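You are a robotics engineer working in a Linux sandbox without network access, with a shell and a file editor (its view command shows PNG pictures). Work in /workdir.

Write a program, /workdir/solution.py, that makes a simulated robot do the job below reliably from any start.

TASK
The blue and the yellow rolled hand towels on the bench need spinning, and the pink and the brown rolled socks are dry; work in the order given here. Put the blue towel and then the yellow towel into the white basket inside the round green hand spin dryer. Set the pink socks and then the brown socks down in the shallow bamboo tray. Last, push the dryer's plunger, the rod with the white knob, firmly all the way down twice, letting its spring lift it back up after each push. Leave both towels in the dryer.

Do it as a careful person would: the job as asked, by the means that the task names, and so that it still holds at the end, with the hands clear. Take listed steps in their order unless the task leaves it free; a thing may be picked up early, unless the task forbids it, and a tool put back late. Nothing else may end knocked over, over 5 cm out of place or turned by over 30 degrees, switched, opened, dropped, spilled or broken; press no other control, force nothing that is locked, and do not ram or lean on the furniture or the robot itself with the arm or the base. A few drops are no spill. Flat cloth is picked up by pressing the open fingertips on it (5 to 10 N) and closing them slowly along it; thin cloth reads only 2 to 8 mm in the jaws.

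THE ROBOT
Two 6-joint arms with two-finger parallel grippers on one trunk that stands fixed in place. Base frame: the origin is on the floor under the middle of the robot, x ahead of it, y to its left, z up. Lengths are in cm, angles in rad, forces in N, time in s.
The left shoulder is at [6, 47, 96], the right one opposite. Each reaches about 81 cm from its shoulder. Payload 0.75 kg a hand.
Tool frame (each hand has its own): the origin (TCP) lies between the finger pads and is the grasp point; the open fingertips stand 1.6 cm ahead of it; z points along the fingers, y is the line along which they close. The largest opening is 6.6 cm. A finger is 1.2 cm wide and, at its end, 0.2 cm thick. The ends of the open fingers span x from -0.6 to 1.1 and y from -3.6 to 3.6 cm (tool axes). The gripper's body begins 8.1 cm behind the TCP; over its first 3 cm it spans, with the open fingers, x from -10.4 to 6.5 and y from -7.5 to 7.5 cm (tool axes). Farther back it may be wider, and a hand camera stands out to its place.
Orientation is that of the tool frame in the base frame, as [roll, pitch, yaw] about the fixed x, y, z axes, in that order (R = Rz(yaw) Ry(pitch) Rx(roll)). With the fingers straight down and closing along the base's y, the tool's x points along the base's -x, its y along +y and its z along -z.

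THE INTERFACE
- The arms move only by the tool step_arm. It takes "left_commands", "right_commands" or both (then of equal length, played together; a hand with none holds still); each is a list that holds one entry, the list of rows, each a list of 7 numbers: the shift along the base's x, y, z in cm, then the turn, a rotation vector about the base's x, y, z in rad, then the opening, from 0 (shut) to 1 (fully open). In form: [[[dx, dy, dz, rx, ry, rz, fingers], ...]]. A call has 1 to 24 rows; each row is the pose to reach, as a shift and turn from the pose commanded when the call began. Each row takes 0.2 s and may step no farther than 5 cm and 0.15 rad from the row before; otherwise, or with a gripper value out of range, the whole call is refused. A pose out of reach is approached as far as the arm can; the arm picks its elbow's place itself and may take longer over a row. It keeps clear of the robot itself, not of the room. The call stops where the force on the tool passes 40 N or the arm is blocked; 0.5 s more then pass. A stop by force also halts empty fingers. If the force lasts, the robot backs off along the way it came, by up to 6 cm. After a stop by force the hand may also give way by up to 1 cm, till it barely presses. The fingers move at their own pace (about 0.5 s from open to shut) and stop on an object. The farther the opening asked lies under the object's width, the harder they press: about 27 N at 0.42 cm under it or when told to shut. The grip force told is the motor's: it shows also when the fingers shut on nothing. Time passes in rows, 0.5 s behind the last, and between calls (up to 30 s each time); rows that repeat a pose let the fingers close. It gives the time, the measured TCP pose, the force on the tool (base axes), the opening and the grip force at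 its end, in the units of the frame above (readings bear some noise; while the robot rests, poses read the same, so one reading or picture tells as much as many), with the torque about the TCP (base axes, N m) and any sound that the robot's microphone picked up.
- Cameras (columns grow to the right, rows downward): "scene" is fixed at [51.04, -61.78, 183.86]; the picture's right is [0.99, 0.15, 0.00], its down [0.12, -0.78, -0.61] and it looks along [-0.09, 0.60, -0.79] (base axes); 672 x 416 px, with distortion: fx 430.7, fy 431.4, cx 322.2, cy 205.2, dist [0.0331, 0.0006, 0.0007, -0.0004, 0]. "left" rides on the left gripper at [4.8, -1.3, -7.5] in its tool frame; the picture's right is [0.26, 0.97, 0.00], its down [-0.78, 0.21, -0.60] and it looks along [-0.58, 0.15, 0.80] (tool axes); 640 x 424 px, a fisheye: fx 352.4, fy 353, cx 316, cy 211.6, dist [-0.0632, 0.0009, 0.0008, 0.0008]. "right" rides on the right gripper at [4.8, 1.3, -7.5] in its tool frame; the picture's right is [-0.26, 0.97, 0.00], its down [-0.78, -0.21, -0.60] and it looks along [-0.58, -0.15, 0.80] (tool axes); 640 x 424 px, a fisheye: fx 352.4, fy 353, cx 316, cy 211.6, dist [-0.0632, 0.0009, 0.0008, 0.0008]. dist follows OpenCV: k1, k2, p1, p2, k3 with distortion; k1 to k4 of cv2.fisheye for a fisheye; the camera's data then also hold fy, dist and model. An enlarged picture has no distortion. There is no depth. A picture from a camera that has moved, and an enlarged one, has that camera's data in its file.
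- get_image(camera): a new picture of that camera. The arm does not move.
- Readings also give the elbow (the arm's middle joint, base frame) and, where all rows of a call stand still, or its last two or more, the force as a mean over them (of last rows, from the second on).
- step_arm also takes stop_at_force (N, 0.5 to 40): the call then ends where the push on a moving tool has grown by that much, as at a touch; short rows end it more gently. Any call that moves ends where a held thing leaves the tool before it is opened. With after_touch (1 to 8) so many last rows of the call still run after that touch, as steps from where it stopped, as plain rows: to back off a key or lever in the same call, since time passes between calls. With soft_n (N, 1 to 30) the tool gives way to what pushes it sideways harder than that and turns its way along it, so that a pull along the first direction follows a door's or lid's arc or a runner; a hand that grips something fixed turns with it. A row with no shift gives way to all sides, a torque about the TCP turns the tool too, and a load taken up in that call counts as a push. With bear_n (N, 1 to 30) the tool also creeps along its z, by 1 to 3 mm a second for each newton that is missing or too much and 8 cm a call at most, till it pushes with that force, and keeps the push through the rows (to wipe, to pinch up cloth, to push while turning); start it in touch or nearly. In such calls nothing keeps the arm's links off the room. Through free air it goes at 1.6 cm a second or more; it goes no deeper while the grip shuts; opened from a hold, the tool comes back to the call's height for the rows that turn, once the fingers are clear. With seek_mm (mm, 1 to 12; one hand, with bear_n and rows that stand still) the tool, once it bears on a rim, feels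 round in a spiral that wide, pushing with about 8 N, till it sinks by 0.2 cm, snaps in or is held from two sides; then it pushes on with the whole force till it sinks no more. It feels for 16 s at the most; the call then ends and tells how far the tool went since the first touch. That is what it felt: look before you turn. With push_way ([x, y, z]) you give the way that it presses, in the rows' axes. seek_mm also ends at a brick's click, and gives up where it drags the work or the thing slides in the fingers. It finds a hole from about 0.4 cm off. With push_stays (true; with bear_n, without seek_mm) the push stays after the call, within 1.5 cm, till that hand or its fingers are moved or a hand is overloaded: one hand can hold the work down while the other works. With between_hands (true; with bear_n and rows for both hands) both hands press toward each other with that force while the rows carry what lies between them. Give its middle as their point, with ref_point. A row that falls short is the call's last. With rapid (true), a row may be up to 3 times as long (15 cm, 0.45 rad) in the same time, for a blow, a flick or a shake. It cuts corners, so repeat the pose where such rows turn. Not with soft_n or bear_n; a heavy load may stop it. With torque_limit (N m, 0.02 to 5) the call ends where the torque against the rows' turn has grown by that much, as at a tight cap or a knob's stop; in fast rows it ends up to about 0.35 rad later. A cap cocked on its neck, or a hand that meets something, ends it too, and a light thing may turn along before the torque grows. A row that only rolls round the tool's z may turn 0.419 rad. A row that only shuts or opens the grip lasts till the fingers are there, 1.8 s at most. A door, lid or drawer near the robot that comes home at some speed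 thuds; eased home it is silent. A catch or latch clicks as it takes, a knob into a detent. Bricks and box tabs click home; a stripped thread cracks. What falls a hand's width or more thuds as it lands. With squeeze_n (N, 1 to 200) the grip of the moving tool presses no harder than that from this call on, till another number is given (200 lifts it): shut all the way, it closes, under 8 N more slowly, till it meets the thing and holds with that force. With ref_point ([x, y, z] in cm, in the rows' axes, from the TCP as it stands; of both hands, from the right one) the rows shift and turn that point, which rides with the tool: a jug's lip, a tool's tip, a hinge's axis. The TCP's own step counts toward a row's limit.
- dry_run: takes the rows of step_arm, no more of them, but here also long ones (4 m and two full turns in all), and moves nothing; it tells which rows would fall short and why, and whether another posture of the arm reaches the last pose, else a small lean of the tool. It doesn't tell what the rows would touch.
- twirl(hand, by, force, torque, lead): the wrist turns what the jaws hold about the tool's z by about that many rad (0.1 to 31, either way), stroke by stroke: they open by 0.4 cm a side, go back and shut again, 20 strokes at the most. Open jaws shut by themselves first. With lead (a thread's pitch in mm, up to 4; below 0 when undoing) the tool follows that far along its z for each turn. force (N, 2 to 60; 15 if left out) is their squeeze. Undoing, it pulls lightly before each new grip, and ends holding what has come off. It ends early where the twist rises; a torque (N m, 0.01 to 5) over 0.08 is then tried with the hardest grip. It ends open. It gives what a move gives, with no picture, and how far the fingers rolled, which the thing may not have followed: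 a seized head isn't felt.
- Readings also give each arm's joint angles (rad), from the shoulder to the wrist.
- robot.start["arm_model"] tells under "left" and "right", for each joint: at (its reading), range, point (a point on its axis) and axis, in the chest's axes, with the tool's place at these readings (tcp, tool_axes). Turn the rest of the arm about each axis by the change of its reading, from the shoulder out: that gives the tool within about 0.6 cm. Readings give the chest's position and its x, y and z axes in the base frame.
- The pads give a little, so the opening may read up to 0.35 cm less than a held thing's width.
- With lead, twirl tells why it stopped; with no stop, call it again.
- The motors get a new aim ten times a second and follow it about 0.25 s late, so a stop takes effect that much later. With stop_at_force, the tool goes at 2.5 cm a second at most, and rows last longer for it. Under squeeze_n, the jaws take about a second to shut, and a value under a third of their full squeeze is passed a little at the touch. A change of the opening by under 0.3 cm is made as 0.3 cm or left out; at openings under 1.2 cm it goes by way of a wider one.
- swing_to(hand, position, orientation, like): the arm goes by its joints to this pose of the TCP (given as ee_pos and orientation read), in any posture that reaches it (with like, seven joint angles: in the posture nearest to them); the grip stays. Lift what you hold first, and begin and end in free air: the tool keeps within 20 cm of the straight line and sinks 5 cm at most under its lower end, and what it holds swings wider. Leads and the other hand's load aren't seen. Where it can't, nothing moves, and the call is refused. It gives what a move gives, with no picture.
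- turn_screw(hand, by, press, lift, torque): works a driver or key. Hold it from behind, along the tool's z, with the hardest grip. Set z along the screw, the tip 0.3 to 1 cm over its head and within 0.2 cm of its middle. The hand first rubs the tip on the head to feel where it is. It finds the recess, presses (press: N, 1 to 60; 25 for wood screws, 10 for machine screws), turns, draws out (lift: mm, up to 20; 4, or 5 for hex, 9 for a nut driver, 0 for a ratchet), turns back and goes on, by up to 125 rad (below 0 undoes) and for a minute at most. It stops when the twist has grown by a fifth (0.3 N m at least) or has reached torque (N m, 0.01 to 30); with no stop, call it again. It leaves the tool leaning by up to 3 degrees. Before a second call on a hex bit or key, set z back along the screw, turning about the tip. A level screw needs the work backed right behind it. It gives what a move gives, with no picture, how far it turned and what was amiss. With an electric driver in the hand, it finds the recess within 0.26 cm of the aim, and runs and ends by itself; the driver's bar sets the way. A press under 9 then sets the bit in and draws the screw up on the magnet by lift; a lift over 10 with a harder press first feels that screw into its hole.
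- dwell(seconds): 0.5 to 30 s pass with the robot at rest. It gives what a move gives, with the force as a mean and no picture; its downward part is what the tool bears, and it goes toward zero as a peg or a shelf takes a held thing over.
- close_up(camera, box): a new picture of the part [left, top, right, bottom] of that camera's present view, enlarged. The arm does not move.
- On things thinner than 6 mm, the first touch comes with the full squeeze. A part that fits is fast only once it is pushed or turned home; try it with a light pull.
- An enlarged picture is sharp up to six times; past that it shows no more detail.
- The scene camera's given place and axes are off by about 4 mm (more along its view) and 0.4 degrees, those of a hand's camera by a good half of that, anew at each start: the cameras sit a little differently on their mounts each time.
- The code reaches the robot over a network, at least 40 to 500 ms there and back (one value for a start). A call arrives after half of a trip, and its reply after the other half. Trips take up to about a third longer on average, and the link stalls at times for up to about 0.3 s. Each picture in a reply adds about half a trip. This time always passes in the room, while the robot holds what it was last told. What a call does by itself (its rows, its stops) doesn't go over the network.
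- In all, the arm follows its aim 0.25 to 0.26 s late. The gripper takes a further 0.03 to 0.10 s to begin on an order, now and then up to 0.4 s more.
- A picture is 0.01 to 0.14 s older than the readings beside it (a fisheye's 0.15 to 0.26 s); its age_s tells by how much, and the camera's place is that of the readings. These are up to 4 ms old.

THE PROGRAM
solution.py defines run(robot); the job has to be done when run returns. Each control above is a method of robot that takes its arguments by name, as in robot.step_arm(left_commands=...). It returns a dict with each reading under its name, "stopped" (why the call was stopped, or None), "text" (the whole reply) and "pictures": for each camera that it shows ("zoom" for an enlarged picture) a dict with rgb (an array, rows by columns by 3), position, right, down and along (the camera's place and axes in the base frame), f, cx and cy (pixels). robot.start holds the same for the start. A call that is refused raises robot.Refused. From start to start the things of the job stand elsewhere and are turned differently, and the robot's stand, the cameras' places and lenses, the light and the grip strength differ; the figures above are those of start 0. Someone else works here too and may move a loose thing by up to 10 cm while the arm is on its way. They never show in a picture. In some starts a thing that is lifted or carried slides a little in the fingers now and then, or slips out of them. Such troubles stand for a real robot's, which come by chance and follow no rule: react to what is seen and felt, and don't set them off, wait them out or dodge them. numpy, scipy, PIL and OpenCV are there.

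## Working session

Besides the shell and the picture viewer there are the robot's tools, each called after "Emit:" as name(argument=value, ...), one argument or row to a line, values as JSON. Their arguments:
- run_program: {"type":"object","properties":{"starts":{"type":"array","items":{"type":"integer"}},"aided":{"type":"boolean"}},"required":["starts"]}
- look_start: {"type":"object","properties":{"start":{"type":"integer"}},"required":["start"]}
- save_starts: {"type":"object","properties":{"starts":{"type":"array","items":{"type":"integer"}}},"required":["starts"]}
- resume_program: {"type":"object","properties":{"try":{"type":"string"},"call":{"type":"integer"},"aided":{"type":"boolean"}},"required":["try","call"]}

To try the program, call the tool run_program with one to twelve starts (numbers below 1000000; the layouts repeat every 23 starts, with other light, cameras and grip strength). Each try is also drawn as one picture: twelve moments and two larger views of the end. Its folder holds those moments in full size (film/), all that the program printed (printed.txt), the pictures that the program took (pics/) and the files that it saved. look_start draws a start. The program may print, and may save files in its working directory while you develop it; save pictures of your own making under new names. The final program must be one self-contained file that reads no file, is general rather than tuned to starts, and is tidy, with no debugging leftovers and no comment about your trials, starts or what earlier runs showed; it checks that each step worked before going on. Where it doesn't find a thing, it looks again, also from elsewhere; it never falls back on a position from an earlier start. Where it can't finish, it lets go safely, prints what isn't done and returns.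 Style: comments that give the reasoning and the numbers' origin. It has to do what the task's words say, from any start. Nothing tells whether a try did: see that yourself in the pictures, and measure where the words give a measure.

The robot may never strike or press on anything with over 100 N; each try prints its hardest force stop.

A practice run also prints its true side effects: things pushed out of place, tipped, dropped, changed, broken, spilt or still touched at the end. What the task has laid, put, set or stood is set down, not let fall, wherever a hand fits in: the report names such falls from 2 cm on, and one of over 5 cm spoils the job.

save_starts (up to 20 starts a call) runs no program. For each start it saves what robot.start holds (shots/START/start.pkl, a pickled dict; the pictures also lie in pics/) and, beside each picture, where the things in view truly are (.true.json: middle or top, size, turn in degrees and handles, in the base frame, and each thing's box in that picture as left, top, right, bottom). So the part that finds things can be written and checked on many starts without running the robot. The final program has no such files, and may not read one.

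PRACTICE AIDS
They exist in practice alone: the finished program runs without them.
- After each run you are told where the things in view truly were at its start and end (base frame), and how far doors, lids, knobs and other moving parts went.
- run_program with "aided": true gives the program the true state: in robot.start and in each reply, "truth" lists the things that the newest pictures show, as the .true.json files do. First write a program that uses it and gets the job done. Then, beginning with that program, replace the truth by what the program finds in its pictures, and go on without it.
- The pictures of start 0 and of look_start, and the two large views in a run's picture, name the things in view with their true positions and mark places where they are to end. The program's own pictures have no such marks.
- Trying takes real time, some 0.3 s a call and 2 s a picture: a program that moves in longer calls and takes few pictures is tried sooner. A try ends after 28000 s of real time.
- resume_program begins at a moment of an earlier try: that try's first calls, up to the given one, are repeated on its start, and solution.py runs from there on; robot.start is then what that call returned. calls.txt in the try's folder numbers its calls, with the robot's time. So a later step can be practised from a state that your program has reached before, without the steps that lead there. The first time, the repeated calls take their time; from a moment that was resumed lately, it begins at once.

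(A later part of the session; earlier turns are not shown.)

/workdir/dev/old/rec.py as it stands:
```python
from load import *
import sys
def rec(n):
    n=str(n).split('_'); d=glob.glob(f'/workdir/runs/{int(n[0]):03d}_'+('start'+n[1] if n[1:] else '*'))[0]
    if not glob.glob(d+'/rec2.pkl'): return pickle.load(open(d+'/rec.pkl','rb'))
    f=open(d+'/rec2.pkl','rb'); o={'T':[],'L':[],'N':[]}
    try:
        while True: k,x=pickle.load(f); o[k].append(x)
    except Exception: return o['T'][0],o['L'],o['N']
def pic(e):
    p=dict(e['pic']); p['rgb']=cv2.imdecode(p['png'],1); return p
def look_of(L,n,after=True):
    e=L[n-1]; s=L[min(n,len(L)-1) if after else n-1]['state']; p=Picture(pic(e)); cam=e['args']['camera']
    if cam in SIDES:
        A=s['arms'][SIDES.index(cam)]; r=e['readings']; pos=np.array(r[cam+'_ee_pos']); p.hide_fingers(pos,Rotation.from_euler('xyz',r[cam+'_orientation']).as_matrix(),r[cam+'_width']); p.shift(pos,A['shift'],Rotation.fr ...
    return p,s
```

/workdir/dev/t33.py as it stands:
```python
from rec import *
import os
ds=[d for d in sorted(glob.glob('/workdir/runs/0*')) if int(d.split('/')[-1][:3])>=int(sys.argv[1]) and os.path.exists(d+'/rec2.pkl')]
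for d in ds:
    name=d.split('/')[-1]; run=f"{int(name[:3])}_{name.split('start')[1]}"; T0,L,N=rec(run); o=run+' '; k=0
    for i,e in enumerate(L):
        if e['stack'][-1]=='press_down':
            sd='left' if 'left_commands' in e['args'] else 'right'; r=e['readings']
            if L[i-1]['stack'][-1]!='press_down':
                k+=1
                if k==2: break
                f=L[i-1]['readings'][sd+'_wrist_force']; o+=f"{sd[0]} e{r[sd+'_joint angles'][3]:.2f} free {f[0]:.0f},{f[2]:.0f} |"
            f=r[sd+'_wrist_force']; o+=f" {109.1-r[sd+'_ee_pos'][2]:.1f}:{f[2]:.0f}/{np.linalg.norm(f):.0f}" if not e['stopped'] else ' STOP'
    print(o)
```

Emit:
run_program(
  starts=[73,83,88,79,85,86,90,91,92,93],
  aided=true,
)

```text
start 73: the program ran to its end; ended at 254 s after 131 calls; force stops 2, the hardest at 40 N; side effects: none; picture: runs/018_start73/film.png
truly, at the start (base frame, cm): rolled hand towel middle [36.9, 6.8, 87.1], turned 110.0 degrees; hand spin dryer middle [40.5, -21.3, 95.0], turned -90.0 degrees; rolled hand towel middle [59.3, 6.6, 87.1], turned 63.0 degrees; rolled sock pair middle [32.2, 17.3, 87.7], turned -39.0 degrees; bamboo tray top [52.0, 25.0, 85.4], turned -90.0 degrees; rolled sock pair middle [34.2, 37.7, 87.7], turned 124.0 degrees; spinner plunger middle [40.5, -36.5, 105.5], slid to -0.0 (shut 0.0, open 7.0); hand spinner basket middle [40.5, -20.0, 94.7], turned to -0.0 degrees (shut 0.0, open 360.0); bamboo tray middle [52.0, 25.0, 85.9], turned -90.0 degrees
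truly, at the end (base frame, cm): rolled hand towel middle [43.8, -15.6, 92.1]; hand spin dryer middle [40.5, -21.3, 95.0], turned -90.0 degrees; rolled hand towel middle [35.8, -21.1, 92.1]; rolled sock pair middle [51.5, 21.4, 88.3]; bamboo tray top [52.0, 25.0, 85.4], turned -90.0 degrees; rolled sock pair middle [51.3, 28.2, 88.3]; spinner plunger middle [40.5, -36.5, 105.5], slid to -0.0 (shut 0.0, open 7.0); hand spinner basket middle [40.5, -20.0, 94.7], turned to 27571.5 degrees (shut 0.0, open 360.0); bamboo tray middle [52.0, 25.0, 85.9], turned -90.0 degrees
truly, parts that move: spinner plunger slides from 0 (shut) to 70 (open) mm: -0 at the start, -0 to 68.9 on the way, -0 at the end; hand spinner basket turns from 0 (shut) to 360 (open) degrees: -0 at the start, -0.2 to 27571.5 on the way, 27571.5 at the end; hot towel cabinet switch turns from -10 (shut) to 10 (open) degrees: -10 at the start, -10 to -10 on the way, -10 at the end; ultrasonic cleaner start button slides from 0 (shut) to 3 (open) mm: -0 at the start, -0 to -0 on the way, -0 at the end; hot towel cabinet door turns from 0 (shut) to 100 (open) degrees: 0 at the start, 0 to 0 on the way, 0 at the end; ultrasonic cleaner lid turns from 0 (shut) to 105 (open) degrees: -0 at the start, -0 to -0 on the way, -0 at the end
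[131] Done.

start 83: the program ran to its end; ended at 241 s after 128 calls; force stops 2, the hardest at 40 N; side effects: none; picture: runs/018_start83/film.png
truly, at the start (base frame, cm): rolled hand towel middle [37.7, -11.0, 87.1], turned -55.0 degrees; hand spin dryer middle [45.5, -36.3, 95.0], turned -90.0 degrees; rolled hand towel middle [54.5, -7.7, 87.1], turned 93.0 degrees; rolled sock pair middle [37.5, 4.7, 87.7], turned -62.0 degrees; bamboo tray top [57.0, 10.0, 85.4], turned -90.0 degrees; rolled sock pair middle [42.7, 17.3, 87.7], turned 162.0 degrees; spinner plunger middle [45.5, -51.5, 105.5], slid to -0.0 (shut 0.0, open 7.0); hand spinner basket middle [45.5, -35.0, 94.7], turned to -0.0 degrees (shut 0.0, open 360.0)
truly, at the end (base frame, cm): rolled hand towel middle [42.4, -30.8, 92.1]; hand spin dryer middle [45.5, -36.3, 95.0], turned -90.0 degrees; rolled hand towel middle [47.5, -39.9, 92.1]; rolled sock pair middle [57.4, 14.5, 88.3]; bamboo tray top [57.0, 10.0, 85.4], turned -90.0 degrees; rolled sock pair middle [57.3, 6.3, 88.3]; spinner plunger middle [45.5, -51.5, 105.5], slid to -0.0 (shut 0.0, open 7.0); hand spinner basket middle [45.5, -35.0, 94.7], turned to 32361.1 degrees (shut 0.0, open 360.0)
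truly, parts that move: spinner plunger slides from 0 (shut) to 70 (open) mm: -0 at the start, -0 to 69.8 on the way, -0 at the end; hand spinner basket turns from 0 (shut) to 360 (open) degrees: -0 at the start, -2.7 to 32361.1 on the way, 32361.1 at the end; ultrasonic cleaner start button slides from 0 (shut) to 3 (open) mm: -0 at the start, -0 to -0 on the way, -0 at the end; hot towel cabinet switch turns from -10 (shut) to 10 (open) degrees: -10 at the start, -10 to -10 on the way, -10 at the end; hot towel cabinet door turns from 0 (shut) to 100 (open) degrees: 0 at the start, 0 to 0 on the way, 0 at the end
[30] deliver yellow: the yellow roll isn't in the fingers
[128] Done.

start 88: the program ran to its end; ended at 268 s after 135 calls; force stops 2, the hardest at 40 N; side effects: none; picture: runs/018_start88/film.png
truly, at the start (base frame, cm): rolled hand towel middle [44.1, 8.2, 87.1], turned -71.0 degrees; hand spin dryer middle [45.5, -16.3, 95.0], turned -90.0 degrees; rolled hand towel middle [60.8, 11.8, 87.1], turned -108.0 degrees; rolled sock pair middle [42.4, 21.0, 87.7], turned 140.0 degrees; bamboo tray top [57.0, 30.0, 85.4], turned -90.0 degrees; rolled sock pair middle [36.9, 41.3, 87.7], turned 109.0 degrees; spinner plunger middle [45.5, -31.5, 105.5], slid to -0.0 (shut 0.0, open 7.0); hand spinner basket middle [45.5, -15.0, 94.7], turned to -0.0 degrees (shut 0.0, open 360.0); wristwatch middle [45.0, -75.0, 85.5], turned 0.0 degrees; bamboo tray middle [57.0, 30.0, 85.9], turned -90.0 degrees
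truly, at the end (base frame, cm): rolled hand towel middle [50.1, -17.4, 92.1]; hand spin dryer middle [45.5, -16.3, 95.0], turned -90.0 degrees; rolled hand towel middle [40.0, -14.7, 92.1]; rolled sock pair middle [58.5, 33.0, 88.3]; bamboo tray top [57.0, 30.0, 85.4], turned -90.0 degrees; rolled sock pair middle [57.2, 25.8, 88.3]; spinner plunger middle [45.5, -31.5, 105.5], slid to -0.0 (shut 0.0, open 7.0); hand spinner basket middle [45.5, -15.0, 94.7], turned to 31009.2 degrees (shut 0.0, open 360.0); wristwatch middle [45.0, -75.0, 85.5], turned 0.0 degrees; bamboo tray middle [57.0, 30.0, 85.9], turned -90.0 degrees
truly, parts that move: spinner plunger slides from 0 (shut) to 70 (open) mm: -0 at the start, -0 to 70 on the way, -0 at the end; hand spinner basket turns from 0 (shut) to 360 (open) degrees: -0 at the start, -2.3 to 31009.2 on the way, 31009.2 at the end; hot towel cabinet switch turns from -10 (shut) to 10 (open) degrees: -10 at the start, -10 to -10 on the way, -10 at the end; ultrasonic cleaner start button slides from 0 (shut) to 3 (open) mm: -0 at the start, -0 to -0 on the way, -0 at the end; hot towel cabinet door turns from 0 (shut) to 100 (open) degrees: 0 at the start, 0 to 0 on the way, 0 at the end; ultrasonic cleaner lid turns from 0 (shut) to 105 (open) degrees: -0 at the start, -0 to -0 on the way, -0 at the end
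[135] Done.

start 79: the program ran to its end; ended at 277 s after 140 calls; force stops 0; side effects: none; picture: runs/018_start79/film.png
truly, at the start (base frame, cm): rolled hand towel middle [49.5, 2.5, 87.1], turned 25.0 degrees; hand spin dryer middle [52.7, -29.2, 95.0], turned 87.0 degrees; rolled hand towel middle [61.6, 1.5, 87.1], turned -145.0 degrees; rolled sock pair middle [53.3, 18.4, 87.7], turned 178.0 degrees; bamboo tray top [67.0, 20.0, 85.4], turned -90.0 degrees; rolled sock pair middle [51.4, 34.8, 87.7], turned -97.0 degrees; spinner plunger middle [53.3, -14.0, 105.5], slid to -0.0 (shut 0.0, open 7.0); hand spinner basket middle [52.6, -30.5, 94.7], turned to -0.0 degrees (shut 0.0, open 360.0)
truly, at the end (base frame, cm): rolled hand towel middle [52.6, -35.5, 92.1]; hand spin dryer middle [52.7, -29.0, 95.0], turned 86.0 degrees; rolled sock pair middle [68.8, 16.0, 88.3]; bamboo tray top [67.0, 20.0, 85.4], turned -90.0 degrees; rolled sock pair middle [66.2, 23.4, 88.3]; spinner plunger middle [53.7, -13.8, 105.5], slid to -0.0 (shut 0.0, open 7.0); hand spinner basket middle [52.6, -30.3, 94.7], turned to 39690.7 degrees (shut 0.0, open 360.0)
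truly, parts that move: spinner plunger slides from 0 (shut) to 70 (open) mm: -0 at the start, -0 to 70 on the way, -0 at the end; hand spinner basket turns from 0 (shut) to 360 (open) degrees: -0 at the start, -0 to 39690.7 on the way, 39690.7 at the end; hot towel cabinet switch turns from -10 (shut) to 10 (open) degrees: -10 at the start, -10 to -10 on the way, -10 at the end; hot towel cabinet door turns from 0 (shut) to 100 (open) degrees: 0 at the start, 0 to 0 on the way, 0 at the end; ultrasonic cleaner start button slides from 0 (shut) to 3 (open) mm: -0 at the start, -0 to -0 on the way, -0 at the end
[140] Done.

start 85: the program ran to its end; ended at 325 s after 154 calls; force stops 0; side effects: none; picture: runs/018_start85/film.png
truly, at the start (base frame, cm): rolled hand towel middle [44.2, 11.7, 87.1], turned -3.0 degrees; hand spin dryer middle [55.5, -16.3, 95.0], turned -90.0 degrees; rolled hand towel middle [62.5, 11.0, 87.1], turned -88.0 degrees; rolled sock pair middle [51.5, 28.7, 87.7], turned 66.0 degrees; bamboo tray top [67.0, 30.0, 85.4], turned -90.0 degrees; rolled sock pair middle [47.0, 39.5, 87.7], turned -172.0 degrees; spinner plunger middle [55.5, -31.5, 105.5], slid to -0.0 (shut 0.0, open 7.0)
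truly, at the end (base frame, cm): rolled hand towel middle [56.1, -16.4, 92.1]; hand spin dryer middle [55.5, -16.3, 95.0], turned -90.0 degrees; rolled hand towel middle [50.0, 6.5, 87.2]; rolled sock pair middle [51.5, 28.7, 87.7], turned 66.0 degrees; bamboo tray top [67.0, 30.0, 85.4], turned -90.0 degrees; rolled sock pair middle [47.0, 39.5, 87.7], turned -172.0 degrees; spinner plunger middle [55.5, -31.5, 105.5], slid to -0.0 (shut 0.0, open 7.0)
truly, parts that move: spinner plunger slides from 0 (shut) to 70 (open) mm: -0 at the start, -0 to -0 on the way, -0 at the end; hand spinner basket turns from 0 (shut) to 360 (open) degrees: -0 at the start, -0 to 29.3 on the way, 25 at the end; hot towel cabinet switch turns from -10 (shut) to 10 (open) degrees: -10 at the start, -10 to -10 on the way, -10 at the end; brushes drawer slides from 0 (shut) to 384 (open) mm: 0 at the start, 0 to 0 on the way, 0 at the end; batteries drawer slides from 0 (shut) to 384 (open) mm: 0 at the start, 0 to 0 on the way, 0 at the end; hair drawer slides from 0 (shut) to 384 (open) mm: 0 at the start, 0 to 0 on the way, 0 at the end; ultrasonic cleaner start button slides from 0 (shut) to 3 (open) mm: -0 at the start, -0 to -0 on the way, -0 at the end; hot towel cabinet door turns from 0 (shut) to 100 (open) degrees: 0 at the start, 0 to 0 on the way, 0 at the end
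[10] deliver blue: the blue roll lies otherwise than planned
[35] deliver blue: the blue roll lies otherwise than planned
[124] deliver yellow: the place for the yellow roll isn't free
[130] deliver yellow: the place for the yellow roll isn't free
[136] deliver yellow: the place for the yellow roll isn't free
[139] deliver yellow: the right hand can't lay the yellow roll down
[142] deliver yellow: the right hand can't lay the yellow roll down
[145] deliver yellow: the right hand can't lay the yellow roll down
[148] deliver yellow: the right hand can't lay the yellow roll down
[154] Not done: putting the yellow roll away, and all that follows it.

start 86: the program ran to its end; ended at 389 s after 164 calls; force stops 0; side effects: none; picture: runs/018_start86/film.png
truly, at the start (base frame, cm): rolled hand towel middle [55.4, 16.7, 87.1], turned -81.0 degrees; hand spin dryer middle [52.8, -14.7, 95.0], turned -86.0 degrees; rolled hand towel middle [71.7, 24.8, 87.1], turned 107.0 degrees; rolled sock pair middle [57.4, 25.3, 87.7], turned -86.0 degrees; bamboo tray top [67.0, 40.0, 85.4], turned -90.0 degrees; rolled sock pair middle [48.0, 42.1, 87.7], turned 136.0 degrees; spinner plunger middle [54.0, -29.8, 105.5], slid to -0.0 (shut 0.0, open 7.0); wristwatch middle [55.0, -65.0, 85.5], turned 0.0 degrees
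truly, at the end (base frame, cm): hand spin dryer middle [52.8, -14.7, 95.0], turned -85.0 degrees; rolled hand towel middle [48.1, -15.9, 92.1]; rolled sock pair middle [66.7, 36.3, 88.3]; bamboo tray top [67.0, 40.0, 85.4], turned -90.0 degrees; rolled sock pair middle [67.5, 44.2, 88.3]; spinner plunger middle [54.0, -29.8, 105.5], slid to -0.0 (shut 0.0, open 7.0); wristwatch middle [55.0, -65.0, 85.5], turned 0.0 degrees
truly, parts that move: spinner plunger slides from 0 (shut) to 70 (open) mm: -0 at the start, -0 to 70 on the way, -0 at the end; hand spinner basket turns from 0 (shut) to 360 (open) degrees: -0 at the start, -29.5 to 43541.8 on the way, 43541.8 at the end; hot towel cabinet switch turns from -10 (shut) to 10 (open) degrees: -10 at the start, -10 to -10 on the way, -10 at the end; hot towel cabinet door turns from 0 (shut) to 100 (open) degrees: 0 at the start, 0 to 0 on the way, 0 at the end; ultrasonic cleaner start button slides from 0 (shut) to 3 (open) mm: -0 at the start, -0 to -0 on the way, -0 at the end; ultrasonic cleaner lid turns from 0 (shut) to 105 (open) degrees: -0 at the start, -0 to -0 on the way, -0 at the end
[89] deliver pink: the pink roll lies otherwise than planned
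[164] Done.

start 90: the program ran to its end; ended at 270 s after 115 calls; force stops 0; side effects: none; picture: runs/018_start90/film.png
truly, at the start (base frame, cm): rolled hand towel middle [26.6, 24.7, 87.1], turned -99.0 degrees; hand spin dryer middle [32.2, -6.6, 95.0], turned 86.0 degrees; rolled hand towel middle [59.6, 17.0, 87.1], turned 107.0 degrees; rolled sock pair middle [26.5, 32.6, 87.7], turned 96.0 degrees; bamboo tray top [47.0, 40.0, 85.4], turned -90.0 degrees; rolled sock pair middle [33.1, 42.9, 87.7], turned -72.0 degrees; spinner plunger middle [33.1, 8.6, 105.5], slid to -0.0 (shut 0.0, open 7.0); wristwatch middle [35.0, -65.0, 85.5], turned 0.0 degrees; iron heat dial middle [56.0, -69.5, 92.9], turned to 0.0 degrees (shut 0.0, open 270.0); bamboo tray middle [47.0, 40.0, 85.9], turned -90.0 degrees; hand spinner basket middle [32.1, -7.9, 94.7], turned to -0.0 degrees (shut 0.0, open 360.0); iron middle [56.0, -68.0, 92.6], turned -90.0 degrees
truly, at the end (base frame, cm): rolled hand towel middle [27.4, -10.7, 92.1]; hand spin dryer middle [32.2, -6.6, 95.0], turned 86.0 degrees; rolled hand towel middle [34.5, -3.1, 92.1]; rolled sock pair middle [45.2, 43.1, 88.3]; bamboo tray top [47.0, 40.0, 85.4], turned -90.0 degrees; rolled sock pair middle [47.6, 35.0, 88.3]; spinner plunger middle [33.1, 8.6, 105.5], slid to -0.0 (shut 0.0, open 7.0); wristwatch middle [35.0, -65.0, 85.5], turned 0.0 degrees; iron heat dial middle [56.0, -69.5, 92.9], turned to 0.0 degrees (shut 0.0, open 270.0); bamboo tray middle [47.0, 40.0, 85.9], turned -90.0 degrees; hand spinner basket middle [32.1, -7.9, 94.7], turned to 41277.6 degrees (shut 0.0, open 360.0); iron middle [56.0, -68.0, 92.6], turned -90.0 degrees
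truly, parts that move: spinner plunger slides from 0 (shut) to 70 (open) mm: -0 at the start, -0 to 70 on the way, -0 at the end; iron heat dial turns from 0 (shut) to 270 (open) degrees: 0 at the start, 0 to 0 on the way, 0 at the end; hand spinner basket turns from 0 (shut) to 360 (open) degrees: -0 at the start, -0 to 41277.6 on the way, 41277.6 at the end; hot towel cabinet door turns from 0 (shut) to 100 (open) degrees: 0 at the start, 0 to 0 on the way, 0 at the end; ultrasonic cleaner start button slides from 0 (shut) to 3 (open) mm: -0 at the start, -0 to -0 on the way, -0 at the end; hot towel cabinet switch turns from -10 (shut) to 10 (open) degrees: -10 at the start, -10 to -10 on the way, -10 at the end; ultrasonic cleaner lid turns from 0 (shut) to 105 (open) degrees: -0 at the start, -0 to -0 on the way, -0 at the end
[115] Done.

start 91: the program ran to its end; ended at 282 s after 147 calls; force stops 0; side effects: none; picture: runs/018_start91/film.png
truly, at the start (base frame, cm): rolled hand towel middle [49.2, 5.1, 87.1], turned 5.0 degrees; hand spin dryer middle [50.5, -21.3, 95.0], turned -90.0 degrees; rolled hand towel middle [66.9, 10.1, 87.1], turned 90.0 degrees; rolled sock pair middle [43.5, 19.8, 87.7], turned -52.0 degrees; bamboo tray top [62.0, 25.0, 85.4], turned -90.0 degrees; rolled sock pair middle [47.2, 31.3, 87.7], turned -27.0 degrees; spinner plunger middle [50.5, -36.5, 105.5], slid to -0.0 (shut 0.0, open 7.0); hand spinner basket middle [50.5, -20.0, 94.7], turned to -0.0 degrees (shut 0.0, open 360.0)
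truly, at the end (base frame, cm): rolled hand towel middle [45.8, -22.5, 92.2]; hand spin dryer middle [50.5, -21.3, 95.0], turned -90.0 degrees; rolled sock pair middle [62.7, 19.1, 88.3]; bamboo tray top [62.0, 25.0, 85.4], turned -90.0 degrees; rolled sock pair middle [61.5, 27.9, 88.3]; spinner plunger middle [50.5, -36.5, 105.5], slid to -0.0 (shut 0.0, open 7.0); hand spinner basket middle [50.5, -20.0, 94.7], turned to 36905.8 degrees (shut 0.0, open 360.0)
truly, parts that move: spinner plunger slides from 0 (shut) to 70 (open) mm: -0 at the start, -0 to 70 on the way, -0 at the end; hand spinner basket turns from 0 (shut) to 360 (open) degrees: -0 at the start, -0.8 to 36905.8 on the way, 36905.8 at the end; hot towel cabinet switch turns from -10 (shut) to 10 (open) degrees: -10 at the start, -10 to -10 on the way, -10 at the end; hot towel cabinet door turns from 0 (shut) to 100 (open) degrees: 0 at the start, 0 to 0 on the way, 0 at the end; ultrasonic cleaner start button slides from 0 (shut) to 3 (open) mm: -0 at the start, -0 to -0 on the way, -0 at the end; ultrasonic cleaner lid turns from 0 (shut) to 105 (open) degrees: -0 at the start, -0 to -0 on the way, -0 at the end
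[147] Done.

start 92: the program ran to its end; ended at 292 s after 145 calls; force stops 0; side effects: none; picture: runs/018_start92/film.png
truly, at the start (base frame, cm): rolled hand towel middle [43.8, 12.2, 87.1], turned 3.0 degrees; hand spin dryer middle [55.5, -16.3, 95.0], turned -90.0 degrees; rolled hand towel middle [59.7, 10.9, 87.1], turned -126.0 degrees; rolled sock pair middle [53.3, 22.9, 87.7], turned -75.0 degrees; bamboo tray top [67.0, 30.0, 85.4], turned -90.0 degrees; rolled sock pair middle [52.7, 31.5, 87.7], turned -88.0 degrees; spinner plunger middle [55.5, -31.5, 105.5], slid to -0.0 (shut 0.0, open 7.0)
truly, at the end (base frame, cm): rolled hand towel middle [60.3, -12.9, 92.1]; hand spin dryer middle [55.5, -16.3, 95.0], turned -90.0 degrees; rolled sock pair middle [68.3, 25.7, 88.3]; rolled sock pair middle [66.8, 33.0, 88.3]; spinner plunger middle [55.5, -31.5, 105.5], slid to -0.0 (shut 0.0, open 7.0)
truly, parts that move: spinner plunger slides from 0 (shut) to 70 (open) mm: -0 at the start, -0 to 70 on the way, -0 at the end; hand spinner basket turns from 0 (shut) to 360 (open) degrees: -0 at the start, -0.1 to 39384 on the way, 39384 at the end; ultrasonic cleaner start button slides from 0 (shut) to 3 (open) mm: -0 at the start, -0 to -0 on the way, -0 at the end; hot towel cabinet switch turns from -10 (shut) to 10 (open) degrees: -10 at the start, -10 to -10 on the way, -10 at the end; hot towel cabinet door turns from 0 (shut) to 100 (open) degrees: 0 at the start, 0 to 0 on the way, 0 at the end
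[89] deliver brown: the brown roll lies otherwise than planned
[145] Done.

start 93: the program ran to its end; ended at 265 s after 135 calls; force stops 0; side effects: none; picture: runs/018_start93/film.png
truly, at the start (base frame, cm): rolled hand towel middle [40.6, 5.3, 87.1], turned -159.0 degrees; hand spin dryer middle [50.5, -21.3, 95.0], turned -90.0 degrees; rolled hand towel middle [59.5, 10.5, 87.1], turned -88.0 degrees; rolled sock pair middle [48.7, 21.0, 87.7], turned -10.0 degrees; bamboo tray top [62.0, 25.0, 85.4], turned -90.0 degrees; rolled sock pair middle [43.2, 32.5, 87.7], turned -155.0 degrees; spinner plunger middle [50.5, -36.5, 105.5], slid to -0.0 (shut 0.0, open 7.0); hand spinner basket middle [50.5, -20.0, 94.7], turned to -0.0 degrees (shut 0.0, open 360.0)
truly, at the end (base frame, cm): rolled hand towel middle [54.6, -23.9, 92.1]; hand spin dryer middle [50.5, -21.3, 95.0], turned -90.0 degrees; rolled sock pair middle [61.3, 19.1, 88.3]; rolled sock pair middle [61.0, 26.4, 88.3]; spinner plunger middle [50.5, -36.5, 105.5], slid to -0.0 (shut 0.0, open 7.0); hand spinner basket middle [50.5, -20.0, 94.7], turned to 37593.5 degrees (shut 0.0, open 360.0)
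truly, parts that move: spinner plunger slides from 0 (shut) to 70 (open) mm: -0 at the start, -0 to 70 on the way, -0 at the end; hand spinner basket turns from 0 (shut) to 360 (open) degrees: -0 at the start, -0 to 37593.5 on the way, 37593.5 at the end; ultrasonic cleaner start button slides from 0 (shut) to 3 (open) mm: -0 at the start, -0 to -0 on the way, -0 at the end; hot towel cabinet switch turns from -10 (shut) to 10 (open) degrees: -10 at the start, -10 to -10 on the way, -10 at the end; hot towel cabinet door turns from 0 (shut) to 100 (open) degrees: 0 at the start, 0 to 0 on the way, 0 at the end
[135] Done.
```

```bash
cd /workdir/dev; python t33.py 18; python r.py 18_85 36 154 v | grep -v recover | cut -c1-170 | head -150
```

```text
18_73 r e1.72 free 16,10 | 3.9:26/28 4.8:30/31 5.8:31/32 6.3:33/33 6.6:35/35 STOP
18_79 r e1.17 free -15,-10 | 3.9:21/24 4.6:22/24 5.3:24/24 6.1:26/26 6.6:26/27 6.8:31/32 6.8:32/32
18_83 r e1.42 free 22,11 | 3.9:23/29 4.7:25/29 5.6:27/29 6.2:28/30 6.6:29/32 7.0:30/32 STOP
18_85 
18_86 r e1.31 free 23,11 | 3.3:21/27 4.0:20/26 4.6:23/27 5.6:25/27 6.3:26/27 6.6:26/26 6.7:34/35 6.7:39/40
18_88 r e1.43 free 22,10 | 3.6:25/28 4.4:28/31 5.3:29/32 6.1:32/33 6.5:32/34 6.9:35/36 STOP
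18_90 l e1.45 free 12,10 | 3.6:19/23 4.3:20/23 5.1:22/23 6.0:24/25 6.4:26/26 6.7:32/32 6.7:36/37
18_91 r e1.34 free 22,11 | 3.8:19/25 4.6:21/26 5.4:23/26 6.1:24/26 6.5:23/25 6.8:26/26 6.9:33/35 6.9:39/40
18_92 r e1.35 free 23,12 | 3.6:18/24 4.3:20/25 5.1:21/24 5.9:22/25 6.3:23/24 6.7:25/26 6.7:32/33 6.8:38/38
18_93 r e1.37 free 2,-7 | 3.7:17/25 4.6:19/22 5.4:20/24 6.1:20/23 6.6:21/24 6.8:23/24 7.1:26/27 7.1:33/35
39 88s locate/glance/scene_picture bl(52.0 4.8)
      plan_release c120.1 -5.50 5.49 1.99 -0.00 -0.95 -0.06 pos 49.2 -9.7 92.8
      plan_release c4.0 -0.48 3.17 -2.60 -0.27 -0.40 0.29 pos 54.2 -12.1 92.8
      plan_grasp c1.0 -0.08 0.15 0.80 0.30 -0.61 pos 51.2 4.9 87.4
      plan_grasp c0.8 -0.06 -0.21 -0.65 0.30 0.53 pos 51.4 4.9 87.4
      plan_grasp c4.4 0.05 -0.36 2.67 0.48 -1.07 pos 49.4 4.9 87.6
      plan_grasp c5.0 -0.02 0.51 -3.21 0.53 0.85 pos 48.8 5.2 87.9
      plan_release c18.7 0.85 3.42 -2.73 -0.36 -0.42 0.21 pos 53.2 -13.0 93.0
      plan_release c35.9 0.17 -3.52 -2.61 0.27 -0.42 -0.27 pos 57.6 -17.0 93.1
40 99s travel/go_home/travel rx18 at 27.6 -49.3 115.7 w6.6 F 6 0 -0
41 102s travel/travel_to/travel lx13 at 45.6 31.0 106.8 w6.6 F -14 6 -6
42 105s travel/travel_to/travel lx12 at 46.7 7.1 95.2 w6.6 F -12 14 -2
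43 105s look_again/look/hand_picture l shift -1.0 -0.3 0.0 twist -4.2 -1.8 -1.6
      plan_grasp c0.8 -0.07 -0.20 -0.65 0.30 0.52 pos 51.4 4.9 87.4
44 107s deliver/pick/move_to lx4 at 49.4 5.7 91.5 w6.6 F -14 15 -1
45 107s look_again/look/hand_picture l shift -1.2 -0.5 0.0 twist -4.5 -1.7 -2.4 bl(52.0 4.9)
      plan_grasp c0.8 -0.06 -0.20 -0.66 0.29 0.51 pos 51.3 5.0 87.4
46 109s close_on/settle_at/move_to lx4 at 51.3 5.2 87.2 w6.6 F -15 14 1
47 111s pick/close_on/set_fingers lx1 at 51.5 5.1 87.3 w1.6 F -16 16 0
48 113s pick/close_on/move_to lx6 at 46.7 7.0 94.6 w1.5 F 16 -16 -1
      plan_release c104.4 -5.50 5.50 -1.20 0.18 0.82 0.52 pos 48.9 -9.1 92.9
      plan_relay c11.0 -11.98 -3.41 0.30 -0.56 0.58 0.33 0.30 2.94 -0.97 pos 50.0 4.0 87.6
49 117s travel/travel_to/travel lx5 at 50.1 3.9 96.2 w1.5 F -12 15 -2
50 117s put_down/glance/scene_picture
51 117s put_down/look/hand_picture l shift -1.4 -0.8 0.0 twist -3.1 -2.5 -2.6
      plan_relay c9.7 -12.00 -3.18 0.24 -0.48 0.62 0.39 0.16 3.00 -0.95 pos 50.0 4.2 87.7
52 121s lay_down/travel_to/travel lx5 at 49.3 6.1 91.2 w1.4 F 1 -3 5
53 123s lay_down/settle_at/move_to lx4 at 50.3 4.2 87.7 w1.4 F -11 13 4
54 125s put_down/lay_down/set_fingers lx1 at 50.1 4.2 87.7 w5.2 F -4 6 -0
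55 126s put_down/lay_down/move_to lx4 at 49.8 6.2 90.8 w5.2 F 13 -15 -5
56 126s locate/glance/scene_picture
      plan_release c122.2 -5.42 5.50 -1.13 0.25 0.84 0.43 pos 49.2 -9.7 92.8
      plan_release c4.0 2.67 -1.80 -2.53 0.30 -0.41 -0.29 pos 57.3 -16.9 92.8
      plan_grasp c1.8 -0.13 -0.29 -0.89 0.37 0.67 pos 49.8 4.0 87.5
      plan_grasp c2.1 -0.15 0.23 0.98 0.42 -0.76 pos 49.7 4.1 87.5
      plan_grasp c5.2 -0.21 0.32 -3.71 0.31 0.83 pos 47.1 3.4 87.4
      plan_grasp c4.0 -0.14 -0.16 3.05 0.27 -1.00 pos 47.7 3.5 87.4
      plan_release c18.8 0.62 3.42 -2.65 -0.36 -0.37 0.24 pos 52.7 -13.3 92.8
      plan_release c35.8 -0.05 -3.61 -2.65 0.27 -0.43 -0.27 pos 57.9 -17.0 92.9
57 138s travel/go_home/travel lx22 at 28.6 46.2 115.4 w5.2 F 10 -0 7
58 144s travel/travel_to/travel rx17 at 39.4 1.5 92.7 w6.6 F -7 -19 2
59 144s look_again/look/hand_picture r shift -2.5 -1.6 0.0 twist 7.9 5.9 0.6 bl(51.6 4.1)
      plan_grasp c6.2 -0.22 -0.01 3.43 0.27 -0.98 pos 48.4 3.0 87.4
60 146s deliver/pick/move_to rx4 at 44.0 2.6 90.4 w6.6 F -9 -24 3
61 146s look_again/look/hand_picture r shift -2.6 -0.7 0.0 twist 8.3 7.3 1.8 bl(51.9 4.3)
      plan_grasp c5.4 -0.22 0.03 3.50 0.27 -0.98 pos 48.5 3.2 87.4
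62 148s pick/close_on/move_to rx1 at 43.8 2.9 90.6 w6.6 F -8 -22 2
63 150s close_on/settle_at/move_to rx6 at 48.0 3.5 87.8 w6.6 F -16 -24 6
64 150s close_on/settle_at/move_to rx1 at 48.4 3.6 87.7 w6.6 F -17 -21 8
65 151s close_on/settle_at/move_to rx1 at 48.5 3.5 87.7 w6.6 F -8 -4 10
66 153s pick/close_on/set_fingers rx1 at 48.6 3.4 87.6 w1.9 F -4 0 7
67 155s pick/close_on/move_to rx6 at 40.7 2.1 91.6 w1.7 F 10 23 -6
      plan_release c20.0 2.99 -1.98 3.50 0.17 -0.26 -0.36 pos 54.4 -18.4 92.9
68 161s travel/travel_to/travel rx12 at 53.6 -18.9 109.5 w1.7 F 0 1 -8
69 161s put_down/glance/scene_picture
70 161s put_down/look/hand_picture r shift -1.7 -1.0 0.0 twist 9.2 0.9 -0.6
      plan_release c20.0 2.99 -1.90 3.50 0.16 -0.26 -0.35 pos 54.4 -18.3 92.9
71 166s lay_down/travel_to/travel rx9 at 54.2 -18.0 96.8 w1.7 F -16 -13 -3
72 168s lay_down/settle_at/move_to rx4 at 54.7 -18.1 93.5 w1.7 F 19 17 6
73 169s lay_down/settle_at/move_to rx3 at 54.4 -18.5 92.7 w1.5 F 6 5 8
74 170s put_down/lay_down/set_fingers rx1 at 54.4 -18.6 92.5 w5.2 F -17 -14 -1
75 171s put_down/lay_down/move_to rx4 at 54.0 -17.1 96.1 w5.2 F -18 -14 -8
76 175s put_down/travel_to/travel rx8 at 53.3 -19.5 110.0 w5.2 F 22 16 11
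      plan_view c1.4  pos 48.7 -19.0 113.0
77 179s travel/travel_to/travel rx17 at 48.9 -19.1 113.1 w6.6 F 16 9 5
78 179s inspect/look/hand_picture r shift -2.1 -1.4 0.0 twist 11.4 -3.3 0.8 bl(55.4 -15.6) unsure=
79 179s locate/glance/scene_picture
80 179s locate/glance/scene_picture
      plan_release c120.6 -5.42 5.46 2.65 0.15 -0.92 0.27 pos 49.3 -9.7 92.8
      plan_release c11.8 -1.68 4.92 3.50 -0.38 -0.32 -0.54 pos 53.0 -10.3 92.8
      plan_grasp c0.8 -0.02 -0.18 -0.39 0.20 0.61 pos 61.0 11.1 87.3
      plan_grasp c0.8 -0.02 0.11 0.33 0.23 -0.66 pos 61.0 11.1 87.3
      plan_grasp c233.9 0.11 0.80 -4.75 1.00 0.95 pos 56.6 10.8 88.5
      plan_grasp c224.2 0.39 -0.48 4.75 0.67 -1.28 pos 56.6 11.0 88.0
81 187s travel/go_home/travel rx13 at 27.9 -48.2 115.9 w6.6 F 10 2 9
82 191s travel/travel_to/travel lx16 at 55.0 11.7 94.9 w6.6 F -13 12 0
83 191s look_again/look/hand_picture l shift -1.1 -0.0 0.0 twist -3.4 0.3 -1.6 pi(50.4 28.0) ye(61.3 11.0)
      plan_grasp c0.7 -0.02 0.11 0.28 0.23 -0.64 pos 61.0 11.0 87.3
84 194s deliver/pick/move_to lx4 at 58.3 11.5 91.4 w6.6 F -17 14 -1
85 194s look_again/look/hand_picture l shift -1.2 -0.2 0.0 twist -4.0 0.0 -1.9 ye(60.4 10.9)
      plan_grasp c0.6 -0.02 0.10 0.26 0.23 -0.61 pos 60.1 10.9 87.3
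86 195s pick/close_on/move_to lx1 at 57.4 11.0 91.0 w6.6 F -10 9 0
87 196s close_on/settle_at/move_to lx4 at 60.1 11.1 87.5 w6.6 F -20 15 1
88 199s pick/close_on/set_fingers lx1 at 60.3 11.0 87.7 w1.5 F -16 13 1
89 200s pick/close_on/move_to lx6 at 54.4 11.8 94.6 w1.3 F 17 -15 -1
      plan_release c99.0 -5.50 5.50 2.75 0.51 -0.97 0.18 pos 49.0 -9.5 92.8
      plan_relay c5.3 -12.00 1.17 -2.77 0.22 -0.51 -0.59 -0.17 2.77 -0.99 pos 50.4 8.5 87.6
90 204s travel/travel_to/travel lx4 at 50.6 8.7 96.4 w1.3 F -15 18 -4
91 204s put_down/glance/scene_picture
92 204s put_down/look/hand_picture l shift -1.2 -0.4 0.0 twist -3.0 -0.8 -1.9 pi(50.4 28.2)
      plan_relay c5.2 -12.00 0.38 -2.83 0.21 -0.57 -0.59 -0.19 2.78 -1.00 pos 50.4 7.8 87.6
93 207s lay_down/travel_to/travel lx3 at 50.1 8.4 91.7 w1.3 F 4 -1 6
94 208s lay_down/settle_at/move_to lx4 at 50.3 7.7 87.7 w1.3 F 0 -0 7
95 209s put_down/lay_down/set_fingers lx1 at 50.3 7.7 87.5 w5.2 F 3 -3 6
96 211s put_down/lay_down/move_to lx5 at 50.2 8.7 91.3 w5.2 F 0 -0 -8
97 211s locate/glance/scene_picture
      plan_release c122.4 -5.50 5.50 -0.39 -0.37 0.99 0.29 pos 49.2 -9.6 92.8
      plan_release c11.8 -1.61 4.89 3.50 -0.38 -0.32 -0.30 pos 53.1 -10.4 92.8
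      plan_grasp c0.3 -0.02 0.10 0.13 0.27 -0.34 pos 50.6 7.8 87.4
      plan_grasp c0.2 -0.02 -0.13 -0.11 0.22 0.31 pos 50.6 7.8 87.3
      plan_grasp c3.5 -0.03 -0.27 2.41 0.37 -1.03 pos 48.4 7.0 87.5
      plan_grasp c4.6 -0.10 0.46 -3.01 0.48 0.84 pos 47.8 7.1 87.8
      plan_release c29.2 -0.94 4.98 3.50 -0.45 -0.23 -0.49 pos 51.6 -11.2 92.9
      plan_release c44.7 -2.70 3.50 0.37 0.25 0.15 0.14 pos 49.2 -12.9 93.1
98 217s travel/travel_to/travel lx3 at 47.6 7.9 95.4 w6.6 F -16 18 -5
99 217s look_again/look/hand_picture l shift -1.1 -0.0 0.0 twist -4.2 0.7 -0.7 ye(50.9 7.8)
      plan_grasp c0.3 -0.02 0.11 0.15 0.27 -0.35 pos 50.7 7.8 87.4
100 220s deliver/pick/move_to lx4 at 49.1 7.5 91.8 w6.6 F 1 -2 5
101 220s look_again/look/hand_picture l shift -1.3 -0.3 0.0 twist -4.7 0.8 -1.4 ye(50.9 7.5)
      plan_grasp c0.4 -0.03 0.13 0.12 0.27 -0.33 pos 50.8 7.5 87.4
102 222s close_on/settle_at/move_to lx4 at 50.9 7.6 87.2 w6.6 F -15 13 2
103 224s pick/close_on/set_fingers lx1 at 51.1 7.4 87.1 w1.5 F 6 -7 4
104 225s pick/close_on/move_to lx6 at 47.5 8.0 94.6 w1.4 F 1 1 -8
      plan_release c106.0 -5.41 5.49 2.66 0.03 -0.93 0.19 pos 49.2 -9.6 92.9
      plan_relay c5.8 -11.85 -0.11 3.33 0.07 -0.48 0.74 0.44 -2.63 0.84 pos 50.7 7.3 87.7
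105 231s travel/travel_to/travel lx2 at 50.7 7.4 96.8 w1.4 F -11 14 -2
106 231s put_down/glance/scene_picture
107 231s put_down/look/hand_picture l shift -1.1 -0.3 0.0 twist -3.6 -0.1 -2.1 pi(50.2 27.9)
      plan_relay c5.5 -12.00 -0.03 3.34 0.11 -0.40 0.73 0.44 -2.85 0.84 pos 50.6 7.4 87.7
108 236s lay_down/travel_to/travel lx5 at 50.2 7.8 91.6 w1.4 F 2 -2 5
109 237s lay_down/settle_at/move_to lx4 at 50.6 7.3 87.7 w1.4 F 3 -3 6
110 238s put_down/lay_down/set_fingers lx1 at 50.7 7.4 87.3 w5.2 F 6 -5 5
111 240s put_down/lay_down/move_to lx5 at 50.4 7.7 91.5 w5.2 F -1 0 -7
112 240s locate/glance/scene_picture
      plan_release c121.4 -5.45 5.44 2.66 0.31 -0.83 0.05 pos 49.3 -9.7 92.8
      plan_release c11.8 -1.58 4.91 3.49 -0.38 -0.31 -0.51 pos 53.1 -10.3 92.8
      plan_grasp c0.2 -0.02 0.10 0.22 0.26 -0.33 pos 50.5 7.4 87.4
      plan_grasp c0.2 -0.01 -0.12 -0.09 0.21 0.30 pos 50.6 7.4 87.3
      plan_grasp c3.4 0.05 -0.30 2.04 0.38 -1.05 pos 48.7 7.0 87.5
      plan_grasp c4.3 -0.02 0.51 -2.73 0.59 0.85 pos 48.0 7.1 87.9
      plan_release c27.8 -0.97 4.99 3.50 -0.43 -0.27 -0.32 pos 51.9 -11.1 92.9
      plan_release c42.4 -2.34 5.12 -2.75 -0.44 -0.43 -0.13 pos 55.0 -9.3 93.1
113 249s travel/go_home/travel lx15 at 28.8 46.7 115.6 w5.2 F 1 0 -8
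114 254s travel/travel_to/travel rx18 at 40.6 3.4 92.3 w6.6 F -8 -18 2
115 254s look_again/look/hand_picture r shift -2.5 -1.6 0.0 twist 5.7 6.7 1.0 ye(51.1 7.2)
      plan_grasp c5.4 -0.09 -0.03 2.17 0.38 -0.99 pos 49.1 6.3 87.5
116 256s deliver/pick/move_to rx4 at 44.6 4.6 90.5 w6.6 F -10 -20 3
117 256s look_again/look/hand_picture r shift -2.9 -1.0 0.0 twist 7.0 8.1 0.9 ye(51.8 7.3)
      plan_grasp c4.5 -0.12 0.06 2.48 0.37 -0.99 pos 49.6 6.2 87.5
118 258s pick/close_on/move_to rx1 at 45.3 5.1 90.3 w6.6 F -10 -23 3
119 260s close_on/settle_at/move_to rx5 at 49.5 6.4 87.5 w6.6 F -16 -25 6
120 262s pick/close_on/set_fingers rx1 at 49.6 6.4 87.5 w1.8 F -15 -26 4
121 264s pick/close_on/move_to rx6 at 41.5 3.9 92.4 w1.8 F 11 21 -6
      plan_release c26.5 -0.99 5.01 3.50 -0.41 -0.14 -0.45 pos 51.4 -11.2 92.9
122 269s travel/travel_to/travel rx12 at 50.6 -12.4 109.7 w1.8 F 4 3 7
123 269s put_down/glance/scene_picture
124 269s put_down/look/hand_picture r shift -2.7 -1.0 0.0 twist 10.8 -2.4 0.6 bl(54.7 -15.4)
      plan_release c32.8 -1.01 5.33 3.42 -0.45 -0.17 -0.46 pos 51.3 -10.7 92.9
      plan_release c29.7 3.96 -3.95 -2.42 0.39 -0.19 -0.05 pos 56.7 -20.7 92.9
128 278s travel/travel_to/travel rx8 at 55.0 -21.4 109.7 w1.8 F -20 -18 -13
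```

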